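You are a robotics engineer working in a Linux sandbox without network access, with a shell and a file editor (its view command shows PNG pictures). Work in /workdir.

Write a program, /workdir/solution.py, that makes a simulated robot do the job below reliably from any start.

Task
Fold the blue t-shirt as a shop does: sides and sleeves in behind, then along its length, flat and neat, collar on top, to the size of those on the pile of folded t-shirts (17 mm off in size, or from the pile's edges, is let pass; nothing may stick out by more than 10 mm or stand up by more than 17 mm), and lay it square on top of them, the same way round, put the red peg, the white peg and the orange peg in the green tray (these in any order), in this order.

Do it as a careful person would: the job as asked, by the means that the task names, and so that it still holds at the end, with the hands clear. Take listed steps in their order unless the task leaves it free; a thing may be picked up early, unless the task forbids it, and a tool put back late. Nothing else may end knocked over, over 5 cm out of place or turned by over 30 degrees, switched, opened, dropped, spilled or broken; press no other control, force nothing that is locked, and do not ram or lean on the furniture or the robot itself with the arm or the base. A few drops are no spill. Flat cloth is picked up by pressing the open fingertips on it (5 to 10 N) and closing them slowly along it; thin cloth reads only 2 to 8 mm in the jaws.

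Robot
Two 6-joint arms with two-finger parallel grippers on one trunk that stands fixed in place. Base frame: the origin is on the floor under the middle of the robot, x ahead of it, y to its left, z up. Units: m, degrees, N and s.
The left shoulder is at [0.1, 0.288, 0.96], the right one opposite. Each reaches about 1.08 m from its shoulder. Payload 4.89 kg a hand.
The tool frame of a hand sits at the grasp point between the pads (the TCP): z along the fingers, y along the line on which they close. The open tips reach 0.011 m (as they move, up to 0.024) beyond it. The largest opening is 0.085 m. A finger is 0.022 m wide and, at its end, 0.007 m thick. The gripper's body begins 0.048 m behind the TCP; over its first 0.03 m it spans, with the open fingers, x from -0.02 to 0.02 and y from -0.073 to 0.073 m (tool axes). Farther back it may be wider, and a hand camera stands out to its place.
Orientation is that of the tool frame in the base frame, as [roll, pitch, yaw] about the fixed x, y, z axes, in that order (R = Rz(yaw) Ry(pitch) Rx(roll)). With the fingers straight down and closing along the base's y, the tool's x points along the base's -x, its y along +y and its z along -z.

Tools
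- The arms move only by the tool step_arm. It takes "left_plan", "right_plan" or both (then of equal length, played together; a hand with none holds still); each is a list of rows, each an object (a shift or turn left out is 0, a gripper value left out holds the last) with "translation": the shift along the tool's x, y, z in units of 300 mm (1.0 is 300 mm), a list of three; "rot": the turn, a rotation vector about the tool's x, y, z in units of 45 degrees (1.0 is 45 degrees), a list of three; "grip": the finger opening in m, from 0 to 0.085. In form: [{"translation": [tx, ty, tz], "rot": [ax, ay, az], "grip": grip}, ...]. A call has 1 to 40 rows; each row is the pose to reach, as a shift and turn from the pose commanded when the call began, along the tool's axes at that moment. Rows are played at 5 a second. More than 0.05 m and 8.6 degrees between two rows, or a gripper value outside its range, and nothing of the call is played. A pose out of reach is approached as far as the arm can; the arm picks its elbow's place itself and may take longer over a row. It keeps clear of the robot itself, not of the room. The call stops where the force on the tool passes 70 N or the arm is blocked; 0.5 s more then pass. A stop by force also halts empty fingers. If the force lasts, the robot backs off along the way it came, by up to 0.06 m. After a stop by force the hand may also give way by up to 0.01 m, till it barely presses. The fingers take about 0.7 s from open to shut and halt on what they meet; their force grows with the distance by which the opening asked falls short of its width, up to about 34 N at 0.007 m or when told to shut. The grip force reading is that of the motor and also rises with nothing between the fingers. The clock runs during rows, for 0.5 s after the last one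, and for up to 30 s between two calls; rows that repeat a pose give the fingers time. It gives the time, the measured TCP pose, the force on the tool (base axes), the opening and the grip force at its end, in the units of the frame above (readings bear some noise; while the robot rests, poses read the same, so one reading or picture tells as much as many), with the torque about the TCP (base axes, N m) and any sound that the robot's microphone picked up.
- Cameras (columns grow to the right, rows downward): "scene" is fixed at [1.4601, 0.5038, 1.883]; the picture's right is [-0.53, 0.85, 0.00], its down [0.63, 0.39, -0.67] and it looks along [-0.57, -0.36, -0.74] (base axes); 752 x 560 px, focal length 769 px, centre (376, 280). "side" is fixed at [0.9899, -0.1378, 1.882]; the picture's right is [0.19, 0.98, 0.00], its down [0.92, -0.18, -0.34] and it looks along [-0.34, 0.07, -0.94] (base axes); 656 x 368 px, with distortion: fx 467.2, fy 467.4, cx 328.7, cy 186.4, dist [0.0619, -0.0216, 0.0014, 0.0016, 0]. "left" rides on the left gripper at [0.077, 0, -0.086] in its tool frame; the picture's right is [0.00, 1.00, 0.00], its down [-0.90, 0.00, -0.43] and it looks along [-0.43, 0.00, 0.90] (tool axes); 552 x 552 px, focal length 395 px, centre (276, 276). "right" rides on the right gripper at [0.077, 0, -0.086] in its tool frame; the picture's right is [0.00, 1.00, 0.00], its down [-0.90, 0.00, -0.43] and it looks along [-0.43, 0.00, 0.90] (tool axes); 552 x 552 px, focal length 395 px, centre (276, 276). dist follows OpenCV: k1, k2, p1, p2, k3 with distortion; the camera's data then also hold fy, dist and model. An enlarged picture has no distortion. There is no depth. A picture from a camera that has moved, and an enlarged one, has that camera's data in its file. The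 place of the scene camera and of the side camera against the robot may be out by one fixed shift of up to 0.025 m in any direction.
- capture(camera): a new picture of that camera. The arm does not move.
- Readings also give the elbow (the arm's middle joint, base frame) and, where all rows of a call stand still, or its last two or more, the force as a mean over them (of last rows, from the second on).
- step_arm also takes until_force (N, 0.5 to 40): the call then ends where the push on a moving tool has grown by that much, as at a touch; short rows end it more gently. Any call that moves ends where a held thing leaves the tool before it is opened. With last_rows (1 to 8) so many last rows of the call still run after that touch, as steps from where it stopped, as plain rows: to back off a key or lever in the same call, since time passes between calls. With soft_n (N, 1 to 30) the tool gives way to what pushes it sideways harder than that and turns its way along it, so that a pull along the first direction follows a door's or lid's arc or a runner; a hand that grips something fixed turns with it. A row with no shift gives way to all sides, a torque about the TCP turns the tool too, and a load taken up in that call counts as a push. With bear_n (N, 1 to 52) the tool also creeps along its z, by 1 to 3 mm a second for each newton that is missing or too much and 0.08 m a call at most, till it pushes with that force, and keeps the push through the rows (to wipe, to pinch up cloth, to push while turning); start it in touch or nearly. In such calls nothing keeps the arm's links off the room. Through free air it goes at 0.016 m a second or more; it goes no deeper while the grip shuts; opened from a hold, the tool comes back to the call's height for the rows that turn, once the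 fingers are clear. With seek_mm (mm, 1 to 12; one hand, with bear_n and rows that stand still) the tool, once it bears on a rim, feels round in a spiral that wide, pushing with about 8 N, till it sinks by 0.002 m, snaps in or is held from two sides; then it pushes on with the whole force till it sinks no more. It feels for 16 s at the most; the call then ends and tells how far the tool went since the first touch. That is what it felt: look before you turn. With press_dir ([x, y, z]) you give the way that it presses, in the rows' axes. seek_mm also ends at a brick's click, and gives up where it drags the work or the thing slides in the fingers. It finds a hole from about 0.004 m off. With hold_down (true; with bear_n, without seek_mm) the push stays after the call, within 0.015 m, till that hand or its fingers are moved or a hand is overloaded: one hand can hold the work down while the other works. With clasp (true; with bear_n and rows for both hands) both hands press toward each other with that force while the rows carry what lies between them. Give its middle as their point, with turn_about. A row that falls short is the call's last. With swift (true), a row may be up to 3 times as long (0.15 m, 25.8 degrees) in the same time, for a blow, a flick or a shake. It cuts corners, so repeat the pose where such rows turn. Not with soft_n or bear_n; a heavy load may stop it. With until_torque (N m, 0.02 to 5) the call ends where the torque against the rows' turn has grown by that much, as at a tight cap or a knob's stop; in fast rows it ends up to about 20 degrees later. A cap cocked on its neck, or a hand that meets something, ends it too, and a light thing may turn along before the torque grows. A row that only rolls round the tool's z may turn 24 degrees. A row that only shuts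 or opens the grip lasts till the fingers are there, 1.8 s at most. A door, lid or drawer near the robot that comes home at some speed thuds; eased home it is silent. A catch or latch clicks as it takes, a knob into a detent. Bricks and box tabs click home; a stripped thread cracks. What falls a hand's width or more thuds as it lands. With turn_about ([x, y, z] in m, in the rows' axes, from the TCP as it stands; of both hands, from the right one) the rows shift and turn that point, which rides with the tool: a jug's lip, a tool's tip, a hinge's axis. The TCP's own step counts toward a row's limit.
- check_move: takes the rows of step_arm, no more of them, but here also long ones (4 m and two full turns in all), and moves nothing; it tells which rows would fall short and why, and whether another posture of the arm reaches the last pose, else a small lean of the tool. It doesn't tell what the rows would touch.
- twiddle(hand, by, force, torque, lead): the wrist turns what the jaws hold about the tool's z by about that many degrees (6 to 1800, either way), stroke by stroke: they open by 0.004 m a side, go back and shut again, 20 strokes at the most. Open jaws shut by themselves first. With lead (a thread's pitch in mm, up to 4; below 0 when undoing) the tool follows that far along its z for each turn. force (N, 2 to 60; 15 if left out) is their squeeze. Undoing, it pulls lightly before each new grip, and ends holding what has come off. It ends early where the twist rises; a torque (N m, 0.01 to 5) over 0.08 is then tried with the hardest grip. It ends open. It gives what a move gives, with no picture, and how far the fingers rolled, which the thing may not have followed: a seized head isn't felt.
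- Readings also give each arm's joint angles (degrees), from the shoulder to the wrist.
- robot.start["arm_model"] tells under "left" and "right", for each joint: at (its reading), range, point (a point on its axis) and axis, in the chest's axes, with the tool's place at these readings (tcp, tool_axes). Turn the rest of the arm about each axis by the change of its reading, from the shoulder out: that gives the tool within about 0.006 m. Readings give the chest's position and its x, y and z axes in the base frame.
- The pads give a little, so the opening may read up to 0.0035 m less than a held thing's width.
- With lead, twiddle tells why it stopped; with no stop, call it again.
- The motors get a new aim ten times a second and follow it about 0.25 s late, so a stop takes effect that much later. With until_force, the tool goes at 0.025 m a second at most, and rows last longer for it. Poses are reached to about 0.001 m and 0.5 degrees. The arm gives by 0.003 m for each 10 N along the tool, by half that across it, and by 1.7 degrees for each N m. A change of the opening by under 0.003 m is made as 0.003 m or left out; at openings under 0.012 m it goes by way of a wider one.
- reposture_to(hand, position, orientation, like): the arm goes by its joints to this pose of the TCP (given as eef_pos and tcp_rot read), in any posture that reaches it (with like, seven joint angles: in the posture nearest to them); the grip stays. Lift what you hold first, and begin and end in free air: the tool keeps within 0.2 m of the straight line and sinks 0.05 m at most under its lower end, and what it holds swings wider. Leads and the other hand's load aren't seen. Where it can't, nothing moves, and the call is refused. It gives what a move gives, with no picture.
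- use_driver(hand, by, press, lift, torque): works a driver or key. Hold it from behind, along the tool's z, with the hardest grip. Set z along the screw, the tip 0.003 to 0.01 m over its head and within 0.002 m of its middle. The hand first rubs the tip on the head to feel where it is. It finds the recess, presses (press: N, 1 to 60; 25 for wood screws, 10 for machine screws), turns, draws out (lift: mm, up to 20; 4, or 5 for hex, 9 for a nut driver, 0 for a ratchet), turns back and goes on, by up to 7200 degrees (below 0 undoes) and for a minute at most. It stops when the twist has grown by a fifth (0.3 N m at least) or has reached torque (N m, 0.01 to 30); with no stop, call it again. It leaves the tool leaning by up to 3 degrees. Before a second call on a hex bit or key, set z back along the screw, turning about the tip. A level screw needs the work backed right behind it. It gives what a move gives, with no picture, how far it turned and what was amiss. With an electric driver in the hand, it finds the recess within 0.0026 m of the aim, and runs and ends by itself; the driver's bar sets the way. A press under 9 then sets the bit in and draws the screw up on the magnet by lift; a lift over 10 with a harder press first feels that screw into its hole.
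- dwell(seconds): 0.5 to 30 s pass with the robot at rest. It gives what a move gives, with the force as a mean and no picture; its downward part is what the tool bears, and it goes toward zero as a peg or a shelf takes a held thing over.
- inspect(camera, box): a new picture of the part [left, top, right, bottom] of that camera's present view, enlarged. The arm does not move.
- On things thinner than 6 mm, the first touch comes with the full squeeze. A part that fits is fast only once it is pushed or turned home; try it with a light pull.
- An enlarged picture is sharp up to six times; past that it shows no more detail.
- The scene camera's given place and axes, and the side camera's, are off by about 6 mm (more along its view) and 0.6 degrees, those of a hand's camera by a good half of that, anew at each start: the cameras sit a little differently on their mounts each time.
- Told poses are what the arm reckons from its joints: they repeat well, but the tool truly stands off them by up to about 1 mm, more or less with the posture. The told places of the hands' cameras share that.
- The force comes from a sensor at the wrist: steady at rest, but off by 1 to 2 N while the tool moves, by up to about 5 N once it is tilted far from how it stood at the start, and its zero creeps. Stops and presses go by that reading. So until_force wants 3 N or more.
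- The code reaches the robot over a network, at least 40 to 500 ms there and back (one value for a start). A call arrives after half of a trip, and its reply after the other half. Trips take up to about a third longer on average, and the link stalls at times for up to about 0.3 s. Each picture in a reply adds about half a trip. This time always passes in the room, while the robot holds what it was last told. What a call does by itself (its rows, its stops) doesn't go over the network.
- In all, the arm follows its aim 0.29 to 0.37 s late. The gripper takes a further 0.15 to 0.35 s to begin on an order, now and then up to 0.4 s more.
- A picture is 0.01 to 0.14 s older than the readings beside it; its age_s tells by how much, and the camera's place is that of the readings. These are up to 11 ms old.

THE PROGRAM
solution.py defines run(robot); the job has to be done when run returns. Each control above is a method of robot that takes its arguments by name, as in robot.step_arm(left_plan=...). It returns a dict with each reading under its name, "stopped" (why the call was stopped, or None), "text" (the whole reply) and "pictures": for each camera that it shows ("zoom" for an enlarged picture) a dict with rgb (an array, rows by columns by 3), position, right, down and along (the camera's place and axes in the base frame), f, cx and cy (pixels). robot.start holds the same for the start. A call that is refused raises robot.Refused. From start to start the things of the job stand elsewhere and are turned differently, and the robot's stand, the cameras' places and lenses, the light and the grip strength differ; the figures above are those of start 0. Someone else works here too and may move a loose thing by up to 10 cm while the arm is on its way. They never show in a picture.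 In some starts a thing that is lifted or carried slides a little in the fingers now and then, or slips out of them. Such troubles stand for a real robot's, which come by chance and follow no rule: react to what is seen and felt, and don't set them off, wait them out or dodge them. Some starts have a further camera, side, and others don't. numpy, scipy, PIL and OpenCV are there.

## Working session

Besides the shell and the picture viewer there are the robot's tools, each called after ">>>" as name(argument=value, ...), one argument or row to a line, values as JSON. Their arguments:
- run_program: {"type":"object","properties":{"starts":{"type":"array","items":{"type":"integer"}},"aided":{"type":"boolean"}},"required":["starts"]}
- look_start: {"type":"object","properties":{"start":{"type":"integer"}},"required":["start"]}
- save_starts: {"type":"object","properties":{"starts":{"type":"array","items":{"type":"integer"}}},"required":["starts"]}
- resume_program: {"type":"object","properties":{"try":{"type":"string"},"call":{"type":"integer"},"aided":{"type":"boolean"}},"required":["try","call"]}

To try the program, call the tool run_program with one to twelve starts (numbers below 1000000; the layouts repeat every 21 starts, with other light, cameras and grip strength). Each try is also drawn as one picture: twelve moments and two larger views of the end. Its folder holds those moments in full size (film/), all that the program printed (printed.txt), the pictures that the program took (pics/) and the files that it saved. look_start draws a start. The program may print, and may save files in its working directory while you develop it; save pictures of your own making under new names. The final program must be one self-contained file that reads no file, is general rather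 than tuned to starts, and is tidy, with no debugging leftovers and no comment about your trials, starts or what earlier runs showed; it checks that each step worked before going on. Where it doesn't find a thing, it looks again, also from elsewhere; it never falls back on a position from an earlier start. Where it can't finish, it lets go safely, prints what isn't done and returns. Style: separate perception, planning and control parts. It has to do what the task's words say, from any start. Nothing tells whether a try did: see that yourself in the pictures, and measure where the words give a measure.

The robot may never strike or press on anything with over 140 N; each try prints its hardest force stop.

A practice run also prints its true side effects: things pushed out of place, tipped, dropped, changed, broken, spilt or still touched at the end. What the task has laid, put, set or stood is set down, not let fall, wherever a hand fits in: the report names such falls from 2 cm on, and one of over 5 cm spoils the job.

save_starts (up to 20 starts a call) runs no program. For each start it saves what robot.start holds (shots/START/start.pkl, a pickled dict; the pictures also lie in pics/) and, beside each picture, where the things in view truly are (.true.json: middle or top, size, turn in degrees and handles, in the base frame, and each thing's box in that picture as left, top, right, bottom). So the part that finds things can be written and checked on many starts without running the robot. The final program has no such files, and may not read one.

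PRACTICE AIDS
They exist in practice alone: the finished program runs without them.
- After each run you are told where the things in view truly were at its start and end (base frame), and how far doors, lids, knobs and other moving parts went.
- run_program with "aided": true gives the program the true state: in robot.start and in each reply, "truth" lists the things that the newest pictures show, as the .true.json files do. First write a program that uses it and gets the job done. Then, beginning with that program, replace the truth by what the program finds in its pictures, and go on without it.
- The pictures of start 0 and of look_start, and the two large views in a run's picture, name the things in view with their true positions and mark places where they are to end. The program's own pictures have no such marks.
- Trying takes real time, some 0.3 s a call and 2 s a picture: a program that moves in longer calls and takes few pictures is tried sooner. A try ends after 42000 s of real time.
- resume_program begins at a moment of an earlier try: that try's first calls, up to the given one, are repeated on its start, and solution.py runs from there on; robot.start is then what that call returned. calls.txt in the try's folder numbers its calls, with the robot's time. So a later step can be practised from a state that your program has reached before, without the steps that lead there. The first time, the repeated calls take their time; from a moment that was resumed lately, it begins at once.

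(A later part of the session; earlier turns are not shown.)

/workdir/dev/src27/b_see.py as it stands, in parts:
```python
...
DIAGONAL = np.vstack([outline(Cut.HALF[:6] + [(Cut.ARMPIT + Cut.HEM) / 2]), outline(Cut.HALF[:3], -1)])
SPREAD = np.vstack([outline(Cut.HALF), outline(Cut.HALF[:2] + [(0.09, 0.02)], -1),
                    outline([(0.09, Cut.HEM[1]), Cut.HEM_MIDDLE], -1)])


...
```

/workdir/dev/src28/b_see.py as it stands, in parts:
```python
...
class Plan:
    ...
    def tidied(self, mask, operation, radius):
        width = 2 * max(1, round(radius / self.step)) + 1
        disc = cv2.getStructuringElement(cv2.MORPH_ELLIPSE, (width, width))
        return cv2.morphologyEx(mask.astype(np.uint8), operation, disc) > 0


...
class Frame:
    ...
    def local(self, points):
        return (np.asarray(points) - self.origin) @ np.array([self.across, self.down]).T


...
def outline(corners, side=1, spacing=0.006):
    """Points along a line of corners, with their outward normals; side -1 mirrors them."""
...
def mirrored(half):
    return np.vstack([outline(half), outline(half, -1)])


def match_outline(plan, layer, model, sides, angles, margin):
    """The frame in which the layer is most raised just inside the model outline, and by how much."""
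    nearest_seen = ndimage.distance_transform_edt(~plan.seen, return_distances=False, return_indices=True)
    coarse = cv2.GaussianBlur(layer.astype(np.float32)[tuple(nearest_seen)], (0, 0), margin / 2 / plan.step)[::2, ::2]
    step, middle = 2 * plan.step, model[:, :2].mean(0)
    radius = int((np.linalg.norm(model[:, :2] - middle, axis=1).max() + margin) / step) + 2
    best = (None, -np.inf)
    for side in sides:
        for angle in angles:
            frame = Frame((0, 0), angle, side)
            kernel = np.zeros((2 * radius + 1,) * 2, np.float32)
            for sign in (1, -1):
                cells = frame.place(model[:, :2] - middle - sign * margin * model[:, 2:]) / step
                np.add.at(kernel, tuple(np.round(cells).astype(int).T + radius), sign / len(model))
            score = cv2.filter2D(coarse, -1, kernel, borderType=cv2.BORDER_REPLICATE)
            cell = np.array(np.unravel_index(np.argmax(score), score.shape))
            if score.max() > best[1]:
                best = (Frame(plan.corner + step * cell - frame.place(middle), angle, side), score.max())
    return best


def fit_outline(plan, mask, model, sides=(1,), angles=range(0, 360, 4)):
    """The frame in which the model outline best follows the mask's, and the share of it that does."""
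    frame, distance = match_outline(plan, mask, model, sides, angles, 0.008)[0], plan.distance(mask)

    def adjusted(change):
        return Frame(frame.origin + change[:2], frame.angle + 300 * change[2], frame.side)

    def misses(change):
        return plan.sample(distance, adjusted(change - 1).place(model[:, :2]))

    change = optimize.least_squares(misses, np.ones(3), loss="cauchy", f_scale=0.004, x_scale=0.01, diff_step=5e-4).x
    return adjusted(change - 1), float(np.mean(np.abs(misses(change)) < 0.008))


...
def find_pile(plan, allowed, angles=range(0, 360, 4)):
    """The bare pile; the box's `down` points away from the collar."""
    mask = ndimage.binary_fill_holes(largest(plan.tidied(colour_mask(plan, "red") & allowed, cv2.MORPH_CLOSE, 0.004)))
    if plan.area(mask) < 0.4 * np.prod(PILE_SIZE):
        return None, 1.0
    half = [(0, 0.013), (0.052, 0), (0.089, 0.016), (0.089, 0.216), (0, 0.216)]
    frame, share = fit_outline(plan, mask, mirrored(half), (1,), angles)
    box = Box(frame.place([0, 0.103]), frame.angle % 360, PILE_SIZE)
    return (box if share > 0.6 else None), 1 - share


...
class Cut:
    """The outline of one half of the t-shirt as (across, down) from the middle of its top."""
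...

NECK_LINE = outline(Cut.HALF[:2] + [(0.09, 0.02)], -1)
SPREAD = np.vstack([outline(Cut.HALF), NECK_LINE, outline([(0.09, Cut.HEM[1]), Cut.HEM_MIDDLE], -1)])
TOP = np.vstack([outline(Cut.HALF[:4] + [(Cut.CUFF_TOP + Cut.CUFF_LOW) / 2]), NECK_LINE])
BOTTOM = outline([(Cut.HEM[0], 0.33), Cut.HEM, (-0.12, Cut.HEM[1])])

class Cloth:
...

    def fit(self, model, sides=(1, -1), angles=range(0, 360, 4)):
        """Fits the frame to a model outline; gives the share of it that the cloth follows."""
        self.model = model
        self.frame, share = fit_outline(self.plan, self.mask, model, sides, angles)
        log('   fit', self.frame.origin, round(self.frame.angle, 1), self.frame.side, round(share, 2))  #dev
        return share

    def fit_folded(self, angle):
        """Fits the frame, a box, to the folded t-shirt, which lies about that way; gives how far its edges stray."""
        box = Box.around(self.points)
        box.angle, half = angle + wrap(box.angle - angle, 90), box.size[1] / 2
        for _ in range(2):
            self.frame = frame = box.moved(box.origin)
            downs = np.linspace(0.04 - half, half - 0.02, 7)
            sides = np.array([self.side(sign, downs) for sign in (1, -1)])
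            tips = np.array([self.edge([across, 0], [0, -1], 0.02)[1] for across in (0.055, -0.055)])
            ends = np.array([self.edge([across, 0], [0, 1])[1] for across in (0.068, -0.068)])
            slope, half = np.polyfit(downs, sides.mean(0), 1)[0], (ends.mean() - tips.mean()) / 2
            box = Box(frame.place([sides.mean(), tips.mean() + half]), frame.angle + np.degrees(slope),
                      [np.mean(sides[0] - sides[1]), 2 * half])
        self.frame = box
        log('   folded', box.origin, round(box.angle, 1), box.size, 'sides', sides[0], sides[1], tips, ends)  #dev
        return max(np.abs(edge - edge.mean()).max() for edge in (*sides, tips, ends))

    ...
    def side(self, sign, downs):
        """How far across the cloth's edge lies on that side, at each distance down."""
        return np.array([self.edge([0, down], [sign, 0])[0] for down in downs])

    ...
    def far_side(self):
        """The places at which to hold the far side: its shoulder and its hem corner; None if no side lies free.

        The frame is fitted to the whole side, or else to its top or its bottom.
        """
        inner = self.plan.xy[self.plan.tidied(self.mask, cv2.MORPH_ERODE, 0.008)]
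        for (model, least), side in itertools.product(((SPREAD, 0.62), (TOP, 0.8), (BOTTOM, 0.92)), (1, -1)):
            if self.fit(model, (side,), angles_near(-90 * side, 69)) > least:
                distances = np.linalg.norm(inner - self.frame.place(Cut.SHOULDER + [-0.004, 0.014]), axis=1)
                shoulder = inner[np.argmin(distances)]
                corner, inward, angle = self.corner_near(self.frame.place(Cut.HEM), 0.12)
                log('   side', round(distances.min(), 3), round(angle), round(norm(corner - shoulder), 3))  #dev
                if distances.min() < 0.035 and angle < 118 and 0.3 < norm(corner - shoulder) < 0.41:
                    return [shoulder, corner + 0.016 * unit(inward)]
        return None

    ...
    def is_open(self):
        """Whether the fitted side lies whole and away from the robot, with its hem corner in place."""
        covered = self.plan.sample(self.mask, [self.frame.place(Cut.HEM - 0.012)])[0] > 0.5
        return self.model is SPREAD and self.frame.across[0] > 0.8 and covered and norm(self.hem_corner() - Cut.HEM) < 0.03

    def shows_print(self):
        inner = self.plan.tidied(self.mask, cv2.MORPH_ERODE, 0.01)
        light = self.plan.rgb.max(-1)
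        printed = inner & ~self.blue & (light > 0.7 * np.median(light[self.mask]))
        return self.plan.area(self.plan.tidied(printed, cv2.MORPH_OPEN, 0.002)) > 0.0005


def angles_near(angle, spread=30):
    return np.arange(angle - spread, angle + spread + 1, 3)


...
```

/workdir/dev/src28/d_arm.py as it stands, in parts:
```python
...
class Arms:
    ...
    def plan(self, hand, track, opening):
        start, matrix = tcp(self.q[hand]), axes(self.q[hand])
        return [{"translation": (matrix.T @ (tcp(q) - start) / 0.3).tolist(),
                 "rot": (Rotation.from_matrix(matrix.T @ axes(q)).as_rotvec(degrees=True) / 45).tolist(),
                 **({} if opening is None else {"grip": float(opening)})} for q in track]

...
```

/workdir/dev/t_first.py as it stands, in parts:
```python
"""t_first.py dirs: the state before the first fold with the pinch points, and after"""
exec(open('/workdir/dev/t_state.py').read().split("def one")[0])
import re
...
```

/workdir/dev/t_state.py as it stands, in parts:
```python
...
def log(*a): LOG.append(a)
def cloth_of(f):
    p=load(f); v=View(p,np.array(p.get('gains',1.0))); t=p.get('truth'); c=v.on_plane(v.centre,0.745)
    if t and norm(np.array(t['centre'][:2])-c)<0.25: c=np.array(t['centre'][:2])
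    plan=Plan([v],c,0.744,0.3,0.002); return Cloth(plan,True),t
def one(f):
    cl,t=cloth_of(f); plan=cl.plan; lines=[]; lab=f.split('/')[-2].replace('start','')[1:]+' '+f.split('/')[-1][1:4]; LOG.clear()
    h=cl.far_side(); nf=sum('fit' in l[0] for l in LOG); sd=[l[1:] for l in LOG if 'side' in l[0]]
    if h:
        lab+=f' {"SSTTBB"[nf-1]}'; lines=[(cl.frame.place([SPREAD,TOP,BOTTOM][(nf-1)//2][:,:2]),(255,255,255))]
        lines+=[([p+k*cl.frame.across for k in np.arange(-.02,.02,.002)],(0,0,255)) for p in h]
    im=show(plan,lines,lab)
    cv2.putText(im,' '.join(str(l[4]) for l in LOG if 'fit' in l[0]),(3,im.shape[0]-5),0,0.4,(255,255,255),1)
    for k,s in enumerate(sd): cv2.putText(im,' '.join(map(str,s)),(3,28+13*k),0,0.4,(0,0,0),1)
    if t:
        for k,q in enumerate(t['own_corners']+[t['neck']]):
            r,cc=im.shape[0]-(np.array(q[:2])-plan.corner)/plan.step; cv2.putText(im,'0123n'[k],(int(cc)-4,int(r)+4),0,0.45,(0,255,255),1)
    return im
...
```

```bash
cd /workdir && python - <<'EOF'
import re
p='src/b_see.py'; s=open(p).read()
s=s.replace('''NECK_LINE = outline(Cut.HALF[:2] + [(0.09, 0.02)], -1)
SPREAD = np.vstack([outline(Cut.HALF), NECK_LINE, outline([(0.09, Cut.HEM[1]), Cut.HEM_MIDDLE], -1)])
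TOP = np.vstack([outline(Cut.HALF[:4] + [(Cut.CUFF_TOP + Cut.CUFF_LOW) / 2]), NECK_LINE])
''','''SPREAD = np.vstack([outline(Cut.HALF), outline(Cut.HALF[:2] + [(0.09, 0.02)], -1),
                    outline([(0.09, Cut.HEM[1]), Cut.HEM_MIDDLE], -1)])
''')
a=s.index('    def fit(self, model'); b=s.index('    def fit_folded')
s=s[:a]+'''    def fit(self, model, facing):
        """Fits the frame to a model outline whose side faces about that way; gives the share that the cloth follows."""
        fits = [fit_outline(self.plan, self.mask, model, side, angles_near(facing - 90 * side, 69)) for side in (1, -1)]
        self.model, (self.frame, share) = model, max(fits, key=lambda fit: fit[1])
        log('   fit', self.frame.origin, round(self.frame.angle, 1), self.frame.side, round(share, 2))  #dev
        return share

'''+s[b:]
s=s.replace('def fit(self, model, facing):','def fit(self, model):').replace('whose side faces about that way;','whose side lies away from the robot;').replace('angles_near(facing - 90 * side, 69)','angles_near(-90 * side, 69)')
s=s.replace('"""Fits the frame to a model outline whose side lies away from the robot; gives the share that the cloth follows."""','"""Fits the frame to a model of the far side; gives the share of the outline that the cloth follows."""')
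s=s.replace('The frame is fitted to the whole side, or else to its top or its bottom.','The frame is fitted to the whole side, or else to its bottom.')
s=s.replace('''        for (model, least), side in itertools.product(((SPREAD, 0.62), (TOP, 0.8), (BOTTOM, 0.92)), (1, -1)):
            if self.fit(model, (side,), angles_near(-90 * side, 69)) > least:
''','''        for model, least in ((SPREAD, 0.62), (BOTTOM, 0.92)):
            if self.fit(model) > least:
''')
s=s.replace('angle < 118','angle < 130')
a=s.index('    def shows_print'); b=s.index('def angles_near')
s=s[:a]+'''    def print_points(self):
        inner = self.plan.tidied(self.mask, cv2.MORPH_ERODE, 0.01)
        light = self.plan.rgb.max(-1)
        printed = inner & ~self.blue & (light > 0.7 * np.median(light[self.mask]))
        return self.plan.xy[self.plan.tidied(printed, cv2.MORPH_OPEN, 0.002)]

    def shows_print(self):
        return len(self.print_points()) * self.plan.step ** 2 > 0.0005

    def middle_line(self):
        """How far across the middle of the print lies, which tells how much of the back shows at the far side."""
        across = self.frame.local(self.print_points())[:, 0]
        return np.clip(np.mean(np.percentile(across, [1, 99])), -0.02, 0.02)


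'''+s[b:]
# single side in the outline matchers
s=s.replace('''def match_outline(plan, layer, model, sides, angles, margin):''','''def match_outline(plan, layer, model, side, angles, margin):''')
a=s.index('    for side in sides:'); b=s.index('    return best\n\n\ndef fit_outline')
body=s[a:b].split('\n')[1:]
s=s[:a]+'\n'.join(l[4:] for l in body)+s[b:]
s=s.replace('def fit_outline(plan, mask, model, sides=(1,), angles=range(0, 360, 4)):','def fit_outline(plan, mask, model, side, angles):').replace('match_outline(plan, mask, model, sides, angles, 0.008)','match_outline(plan, mask, model, side, angles, 0.008)')
s=s.replace('mirrored(half), (1,), ','mirrored(half), 1, ')
open(p,'w').write(s)
p='dev/t_state.py'; s=open(p).read()
s=s.replace('"SSTTBB"[nf-1]','"SB"[nf-1]').replace('[SPREAD,TOP,BOTTOM][(nf-1)//2]','[SPREAD,BOTTOM][nf-1]')
open(p,'w').write(s)
EOF
sed -n '/^def match_outline/,/^def fit_outline/p' src/b_see.py
cat > dev/t_mid.py <<'EOF'
"""t_mid.py dirs: middle line from the print against the truth, before the first fold"""
exec(open('/workdir/dev/t_state.py').read().split("def one")[0])
def one(d):
    fs=sorted(glob.glob(d+'/v*.png')); ks=[i for i,f in enumerate(fs) if f.endswith('_one.png')]; out=[]
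    for k in ks:
        f=[x for x in fs[:k] if x.endswith('state.png')][-1]
        cl,t=cloth_of(f); h=cl.far_side(); a=cl.frame.local(cl.print_points())
        c1,t1=cloth_of(fs[k]); sh=c1.fit(SPREAD)
        try: near=c1.side(-1,np.linspace(.06,.38,5))
        except Exception as e: near=None
        out.append(f"{f[9:]} open {h is not None and cl.is_open()} mid {cl.middle_line():.4f} ext {np.percentile(a[:,0],[1,99])} down {np.percentile(a[:,1],[1,99])} neck {cl.frame.local(np.array(t['neck'][:2]))} | after {sh:.2f} neck {c1.frame.local(np.array(t1['neck'][:2]))} near {near}")
    return '\n'.join(out)
from multiprocessing import Pool
print('\n'.join(x for x in Pool(2).map(one,sys.argv[1:]) if x))
EOF
python dev/t_mid.py runs/028_*
```

```text
def match_outline(plan, layer, model, side, angles, margin):
    """The frame in which the layer is most raised just inside the model outline, and by how much."""
    nearest_seen = ndimage.distance_transform_edt(~plan.seen, return_distances=False, return_indices=True)
    coarse = cv2.GaussianBlur(layer.astype(np.float32)[tuple(nearest_seen)], (0, 0), margin / 2 / plan.step)[::2, ::2]
    step, middle = 2 * plan.step, model[:, :2].mean(0)
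    radius = int((np.linalg.norm(model[:, :2] - middle, axis=1).max() + margin) / step) + 2
    best = (None, -np.inf)
    for angle in angles:
        frame = Frame((0, 0), angle, side)
        kernel = np.zeros((2 * radius + 1,) * 2, np.float32)
        for sign in (1, -1):
            cells = frame.place(model[:, :2] - middle - sign * margin * model[:, 2:]) / step
            np.add.at(kernel, tuple(np.round(cells).astype(int).T + radius), sign / len(model))
        score = cv2.filter2D(coarse, -1, kernel, borderType=cv2.BORDER_REPLICATE)
        cell = np.array(np.unravel_index(np.argmax(score), score.shape))
        if score.max() > best[1]:
            best = (Frame(plan.corner + step * cell - frame.place(middle), angle, side), score.max())
    return best


def fit_outline(plan, mask, model, side, angles):
start42/v128_state.png open True mid 0.0076 ext [-0.041  0.056] down [0.134 0.235] neck [ 0.008 -0.002] | after 0.77 neck [0.006 0.006] near [-0.087 -0.087 -0.087 -0.086 -0.088]
start43/v122_state.png open True mid 0.0087 ext [-0.04   0.058] down [0.14  0.243] neck [-0.006  0.012] | after 0.79 neck [0.001 0.005] near [-0.093 -0.092 -0.094 -0.095 -0.096]
start45/v100_state.png open True mid 0.0121 ext [-0.038  0.062] down [0.14  0.244] neck [-0.     0.005] | after 0.79 neck [-0.     0.003] near [-0.085 -0.086 -0.087 -0.086 -0.087]
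start46/v125_state.png open True mid 0.0142 ext [-0.034  0.062] down [0.134 0.241] neck [-0.021  0.024] | after 0.75 neck [0.007 0.008] near [-0.099 -0.099 -0.1   -0.1   -0.101]
start47/v149_state.png open True mid 0.0065 ext [-0.045  0.058] down [0.137 0.246] neck [0.004 0.002] | after 0.76 neck [0.006 0.006] near [-0.086 -0.086 -0.091 -0.09  -0.091]
start51/v123_state.png open True mid 0.0001 ext [-0.052  0.052] down [0.134 0.229] neck [-0.01   0.025] | after 0.77 neck [0.001 0.014] near [-0.101 -0.096 -0.091 -0.091 -0.09 ]
start53/v137_state.png open False mid 0.0178 ext [-0.028  0.064] down [0.135 0.238] neck [-0.003  0.016] | after 0.91 neck [ 0.017 -0.003] near [-0.085 -0.084 -0.086 -0.085 -0.085]
start54/v204_state.png open True mid 0.0200 ext [-0.027  0.069] down [0.123 0.224] neck [0.003 0.001] | after 0.84 neck [ 0.017 -0.   ] near [-0.081 -0.082 -0.085 -0.085 -0.088]
start55/v271_state.png open True mid 0.0067 ext [-0.039  0.053] down [0.128 0.226] neck [0.002 0.01 ] | after 0.75 neck [0.004 0.01 ] near [-0.086 -0.086 -0.088 -0.089 -0.091]
start59/v144_state.png open True mid 0.0178 ext [-0.031  0.066] down [0.125 0.227] neck [ 0.003 -0.   ] | after 0.78 neck [ 0.022 -0.001] near [-0.073 -0.079 -0.083 -0.087 -0.093]
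start59/v173_state.png open True mid 0.0200 ext [-0.022  0.076] down [0.12  0.223] neck [0.003 0.001] | after 0.83 neck [0.012 0.009] near [-0.081 -0.088 -0.091 -0.094 -0.099]
start59/v173_state.png open True mid 0.0200 ext [-0.022  0.076] down [0.12  0.223] neck [0.003 0.001] | after 0.83 neck [0.012 0.008] near [-0.08  -0.087 -0.091 -0.094 -0.099]
start61/v122_state.png open True mid 0.0080 ext [-0.045  0.061] down [0.129 0.236] neck [0.006 0.013] | after 0.57 neck [ 0.001 -0.002] near [-0.093 -0.093 -0.095 -0.097 -0.096]
```

```bash
cd /workdir && grep -n -A6 "#137 PIC" runs/028_start53/log.txt | cut -c1-220; grep -n -A3 "PIC.* one" runs/028_start61/log.txt | cut -c1-250; python dev/t_state.py 3 runs/028_start53/v137_state.png runs/028_start61/*_one.png runs/028_start53/*_one.png
```

```text
171:#137 PIC left state own [[0.655, -0.103, 0.757], [0.907, -0.09, 0.742], [1.021, 0.237, 0.742], [0.765, 0.21, 0.75]] neck [0.77, 0.312, 0.742] top 0.77
172-   fit [0.78 0.33] -91.1 1 0.69
173-   side 0.001 98 0.364
174-#138 t292+4.5 9r R2784 | l [0.872 0.287 0.803] [89  0  0] F[-0.1  0.2  0.2] w0.0398 | r [ 0.859 -0.076  0.803] [-91   0   0] F[-0.6  0.8  0. ] w0.0406  
175-#139 t296+4.1 3r R2804 | l [0.873 0.288 0.747] [89  0  0] F[ 0.5 -0.5  0.4] w0.0398 | r [ 0.858 -0.075  0.747] [-91   0   0] F[-0.6  0.4  0.3] w0.0406  
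176-#140 t297+1.2 1r R2815 | l [0.873 0.288 0.745] [89  0  0] F[-0.2  0.   4.8] w0.0398 | r [ 0.858 -0.075  0.745] [-91   0   0] F[-1.3 -0.1  4.9] w0.0406  
177-#141 t303+5.9 1r R2892 | l [0.873 0.288 0.746] [89  0  0] F[-0.1  1.1  6.5] w0.0031 | r [ 0.859 -0.074  0.746] [-91   1   0] F[-0.9  0.7  8. ] w0.0039  
158:#135 PIC right one own [[0.841, -0.313, 0.742], [0.669, -0.3, 0.758], [0.769, 0.031, 0.749], [0.889, 0.002, 0.741]] neck [0.698, 0.113, 0.742] top 0.767
159-   fit [0.699 0.111] 269.5 1 0.56
160-   near [-0.096 -0.095 -0.096 -0.095 -0.097] corner [0.154 0.423]
161-   cuff [0.152 0.149]
```

View /workdir/tmp/a.png

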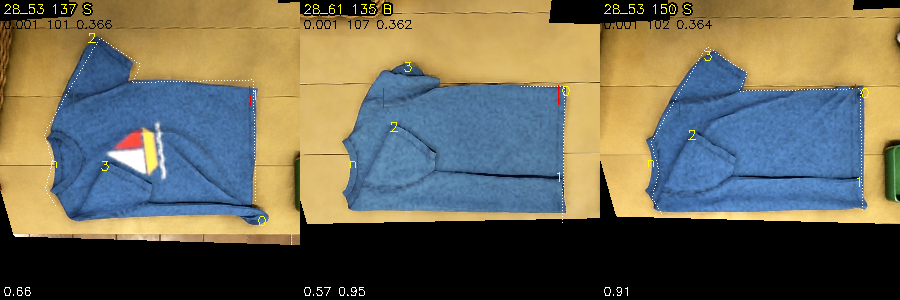

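```bash
cd /workdir && cat dev/t_stick.py; grep -h "relief\|folded \[\|   off" runs/028_start{42,43,45,46,47,51}/log.txt | cut -c1-230
```

```text
"""t_stick.py files: stick-out of packets"""
exec(open('/workdir/dev/tl.py').read())
def log(*a): pass
def one(f):
    p=load(f); v=View(p,np.array(p.get('gains',1.0))); t=p['truth']; c=np.array(t['centre'][:2])
    h=0.056 if f.endswith('_pile.png') else 0.008 if 'strip' in f else 0.014
    plan=Plan([v],c,0.74+h,0.3,0.0015); cl=Cloth(plan,True)
    try: s=cl.fit_folded(heading(c-t['neck'][:2]))
    except Trouble: return f+' trouble'
    b=cl.frame; loc=b.local(cl.points)
    return f"{f[9:]:32s} size {1000*b.size} stray {1000*s:.0f} out across {1000*(loc[:,0].max()-b.size[0]/2):.0f} {1000*(-loc[:,0].min()-b.size[0]/2):.0f} down {1000*(loc[:,1].max()-b.size[1]/2):.0f} {1000*(-loc[:,1].min()-b.size[1]/2):.0f}"
np.set_printoptions(precision=0)
from multiprocessing import Pool
print(*Pool(2).map(one,sys.argv[1:]),sep='\n')
   folded [0.731 0.074] 276.0 [0.175 0.439] sides [0.088 0.089 0.087 0.088 0.088 0.087 0.084] [-0.088 -0.094 -0.089 -0.084 -0.082 -0.085 -0.088] [-0.222 -0.217] [0.223 0.216]
   folded [ 0.749 -0.054] 456.9 [0.176 0.232] sides [0.083 0.089 0.089 0.089 0.089 0.089 0.088] [-0.087 -0.087 -0.088 -0.088 -0.088 -0.088 -0.091] [-0.117 -0.114] [0.117 0.115]
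   folded [0.756 0.062] 263.2 [0.179 0.229] sides [0.085 0.089 0.091 0.092 0.091 0.09  0.09 ] [-0.087 -0.088 -0.088 -0.089 -0.09  -0.092 -0.092] [-0.115 -0.114] [0.115 0.114]
   folded [0.756 0.063] 267.0 [0.179 0.229] sides [0.085 0.089 0.09  0.092 0.09  0.09  0.089] [-0.088 -0.088 -0.088 -0.088 -0.089 -0.091 -0.092] [-0.116 -0.113] [0.115 0.114]
   relief [0.025 0.03  0.036 0.041 0.042]
   relief [0.024 0.029 0.033 0.035 0.036]
   folded [0.756 0.063] 267.0 [0.179 0.23 ] sides [0.085 0.09  0.09  0.092 0.09  0.09  0.089] [-0.088 -0.088 -0.089 -0.089 -0.089 -0.091 -0.092] [-0.116 -0.114] [0.116 0.115]
   relief [0.018 0.025 0.029 0.032 0.033]
   folded [ 0.751 -0.202] 266.5 [0.18  0.228] sides [0.092 0.092 0.091 0.09  0.089 0.087 0.088] [-0.093 -0.093 -0.091 -0.089 -0.088 -0.086 -0.09 ] [-0.116 -0.112] [0.115 0.113]
   off [0.003 0.004] 0.7611045947419939
   folded [ 0.712 -0.104] 270.7 [0.176 0.428] sides [0.093 0.09  0.087 0.086 0.087 0.089 0.086] [-0.086 -0.094 -0.092 -0.088 -0.087 -0.085 -0.086] [-0.214 -0.215] [0.214 0.214]
   folded [ 0.713 -0.237] 451.5 [0.177 0.222] sides [0.086 0.087 0.089 0.09  0.09  0.088 0.088] [-0.088 -0.085 -0.089 -0.09  -0.09  -0.088 -0.088] [-0.113 -0.111] [0.112 0.107]
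   folded [0.718 0.061] 264.6 [0.177 0.22 ] sides [0.084 0.087 0.09  0.09  0.09  0.089 0.088] [-0.086 -0.086 -0.088 -0.09  -0.09  -0.09  -0.089] [-0.112 -0.11 ] [0.112 0.107]
   folded [0.714 0.061] 267.1 [0.177 0.221] sides [0.084 0.087 0.09  0.091 0.09  0.089 0.088] [-0.086 -0.085 -0.088 -0.09  -0.091 -0.09  -0.089] [-0.113 -0.109] [0.112 0.108]
   relief [0.02  0.028 0.036 0.041 0.041]
   relief [0.02  0.028 0.035 0.039 0.039]
   relief [0.019 0.026 0.032 0.036 0.036]
   folded [0.714 0.061] 267.1 [0.178 0.228] sides [0.085 0.089 0.09  0.091 0.091 0.089 0.089] [-0.087 -0.086 -0.087 -0.09  -0.091 -0.091 -0.089] [-0.116 -0.111] [0.114 0.114]
   relief [0.016 0.023 0.03  0.032 0.032]
   folded [ 0.709 -0.21 ] 264.7 [0.182 0.221] sides [0.092 0.094 0.094 0.092 0.09  0.087 0.086] [-0.094 -0.093 -0.09  -0.091 -0.091 -0.089 -0.087] [-0.111 -0.11 ] [0.112 0.109]
   off [0.002 0.008] -0.7230451177231885
   folded [0.763 0.074] 270.8 [0.178 0.425] sides [0.096 0.09  0.085 0.085 0.088 0.09  0.09 ] [-0.09  -0.09  -0.091 -0.09  -0.089 -0.089 -0.087] [-0.212 -0.213] [0.21  0.214]
   folded [ 0.763 -0.063] 453.3 [0.189 0.236] sides [0.091 0.099 0.099 0.096 0.094 0.093 0.091] [-0.097 -0.097 -0.095 -0.094 -0.093 -0.093 -0.093] [-0.122 -0.115] [0.12  0.116]
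   folded [0.762 0.064] 264.1 [0.178 0.227] sides [0.082 0.095 0.094 0.091 0.088 0.085 0.086] [-0.092 -0.092 -0.089 -0.086 -0.086 -0.087 -0.09 ] [-0.119 -0.108] [0.116 0.111]
   folded [0.76  0.065] 267.7 [0.178 0.228] sides [0.082 0.095 0.095 0.092 0.089 0.086 0.085] [-0.091 -0.092 -0.089 -0.086 -0.086 -0.087 -0.09 ] [-0.12  -0.108] [0.117 0.111]
   relief [0.012 0.018 0.025 0.027 0.029]
   folded [0.76  0.065] 267.7 [0.179 0.228] sides [0.082 0.095 0.095 0.092 0.089 0.086 0.086] [-0.092 -0.092 -0.09  -0.087 -0.086 -0.088 -0.091] [-0.12  -0.108] [0.117 0.111]
   relief [0.024 0.029 0.035 0.037 0.037]
   folded [ 0.749 -0.202] 268.2 [0.187 0.234] sides [0.094 0.099 0.098 0.094 0.092 0.091 0.088] [-0.098 -0.099 -0.096 -0.092 -0.09  -0.089 -0.092] [-0.122 -0.111] [0.119 0.115]
   off [-0.005  0.004] 1.6533017640204548
   folded [0.704 0.141] 271.0 [0.174 0.432] sides [0.088 0.088 0.087 0.086 0.086 0.087 0.086] [-0.088 -0.088 -0.087 -0.087 -0.088 -0.087 -0.084] [-0.215 -0.217] [0.219 0.213]
   folded [0.707 0.01 ] 451.7 [0.179 0.22 ] sides [0.083 0.091 0.092 0.091 0.089 0.088 0.089] [-0.082 -0.086 -0.1   -0.101 -0.084 -0.086 -0.09 ] [-0.11  -0.109] [0.113 0.109]
   folded [0.715 0.297] 265.6 [0.181 0.22 ] sides [0.089 0.093 0.093 0.092 0.088 0.086 0.089] [-0.085 -0.087 -0.1   -0.102 -0.085 -0.085 -0.088] [-0.11  -0.111] [0.111 0.109]
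   folded [0.71  0.296] 269.6 [0.179 0.221] sides [0.085 0.093 0.093 0.092 0.089 0.086 0.088] [-0.086 -0.084 -0.1   -0.102 -0.085 -0.085 -0.088] [-0.108 -0.109] [0.114 0.112]
   relief [0.02  0.028 0.036 0.039 0.039]
   relief [0.022 0.028 0.035 0.037 0.038]
   folded [0.71  0.297] 269.4 [0.18 0.22] sides [0.085 0.093 0.093 0.092 0.089 0.087 0.09 ] [-0.086 -0.082 -0.1   -0.103 -0.085 -0.086 -0.089] [-0.108 -0.108] [0.114 0.111]
   relief [0.021 0.027 0.034 0.038 0.038]
   folded [0.715 0.03 ] 268.8 [0.18  0.225] sides [0.094 0.093 0.09  0.089 0.087 0.089 0.088] [-0.091 -0.086 -0.098 -0.1   -0.085 -0.085 -0.086] [-0.112 -0.112] [0.113 0.113]
   off [0.002 0.008] 0.23062273053068338
   folded [ 0.671 -0.096] 277.9 [0.168 0.441] sides [0.086 0.084 0.082 0.085 0.084 0.084 0.083] [-0.087 -0.083 -0.084 -0.085 -0.082 -0.083 -0.085] [-0.222 -0.219] [0.225 0.216]
   folded [ 0.696 -0.224] 459.5 [0.168 0.22 ] sides [0.083 0.083 0.083 0.083 0.084 0.084 0.086] [-0.082 -0.085 -0.086 -0.086 -0.086 -0.084 -0.083] [-0.104 -0.115] [0.11 0.11]
   folded [0.697 0.065] 268.0 [0.166 0.232] sides [0.08  0.082 0.082 0.083 0.084 0.084 0.085] [-0.076 -0.084 -0.085 -0.085 -0.085 -0.083 -0.082] [-0.12  -0.113] [0.115 0.115]
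   relief [0.025 0.03  0.035 0.037 0.058]
   folded [0.697 0.065] 268.0 [0.166 0.232] sides [0.08  0.082 0.083 0.084 0.085 0.085 0.085] [-0.075 -0.084 -0.085 -0.086 -0.085 -0.084 -0.081] [-0.12  -0.112] [0.115 0.115]
   relief [0.024 0.032 0.035 0.037 0.037]
   folded [ 0.69  -0.205] 263.2 [0.172 0.235] sides [0.087 0.088 0.086 0.085 0.085 0.085 0.085] [-0.086 -0.088 -0.087 -0.087 -0.086 -0.085 -0.083] [-0.119 -0.117] [0.119 0.116]
   off [-0.006  0.01 ] -0.8196031763159226
   folded [0.685 0.079] 276.5 [0.175 0.434] sides [0.092 0.089 0.084 0.087 0.087 0.087 0.084] [-0.092 -0.091 -0.088 -0.085 -0.084 -0.085 -0.088] [-0.214 -0.22 ] [0.223 0.211]
   folded [ 0.701 -0.049] 457.8 [0.174 0.222] sides [0.088 0.088 0.086 0.087 0.087 0.086 0.085] [-0.088 -0.089 -0.088 -0.086 -0.086 -0.085 -0.087] [-0.113 -0.11 ] [0.112 0.107]
   folded [0.698 0.058] 263.2 [0.178 0.225] sides [0.089 0.089 0.089 0.09  0.09  0.089 0.086] [-0.089 -0.091 -0.09  -0.089 -0.087 -0.087 -0.088] [-0.113 -0.112] [0.114 0.111]
   folded [0.705 0.062] 268.7 [0.178 0.226] sides [0.089 0.09  0.09  0.09  0.09  0.089 0.085] [-0.091 -0.09  -0.09  -0.089 -0.088 -0.088 -0.089] [-0.114 -0.112] [0.115 0.111]
   relief [0.022 0.028 0.033 0.037 0.037]
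   folded [0.705 0.061] 268.7 [0.178 0.225] sides [0.089 0.089 0.09  0.089 0.089 0.089 0.086] [-0.09  -0.091 -0.09  -0.088 -0.087 -0.088 -0.089] [-0.115 -0.111] [0.114 0.11 ]
   relief [0.018 0.023 0.029 0.034 0.034]
   folded [ 0.705 -0.21 ] 262.6 [0.18  0.217] sides [0.095 0.094 0.092 0.09  0.088 0.086 0.086] [-0.096 -0.094 -0.09  -0.088 -0.087 -0.086 -0.086] [-0.107 -0.108] [0.109 0.11 ]
   off [0.    0.015] -0.68626785282828
```

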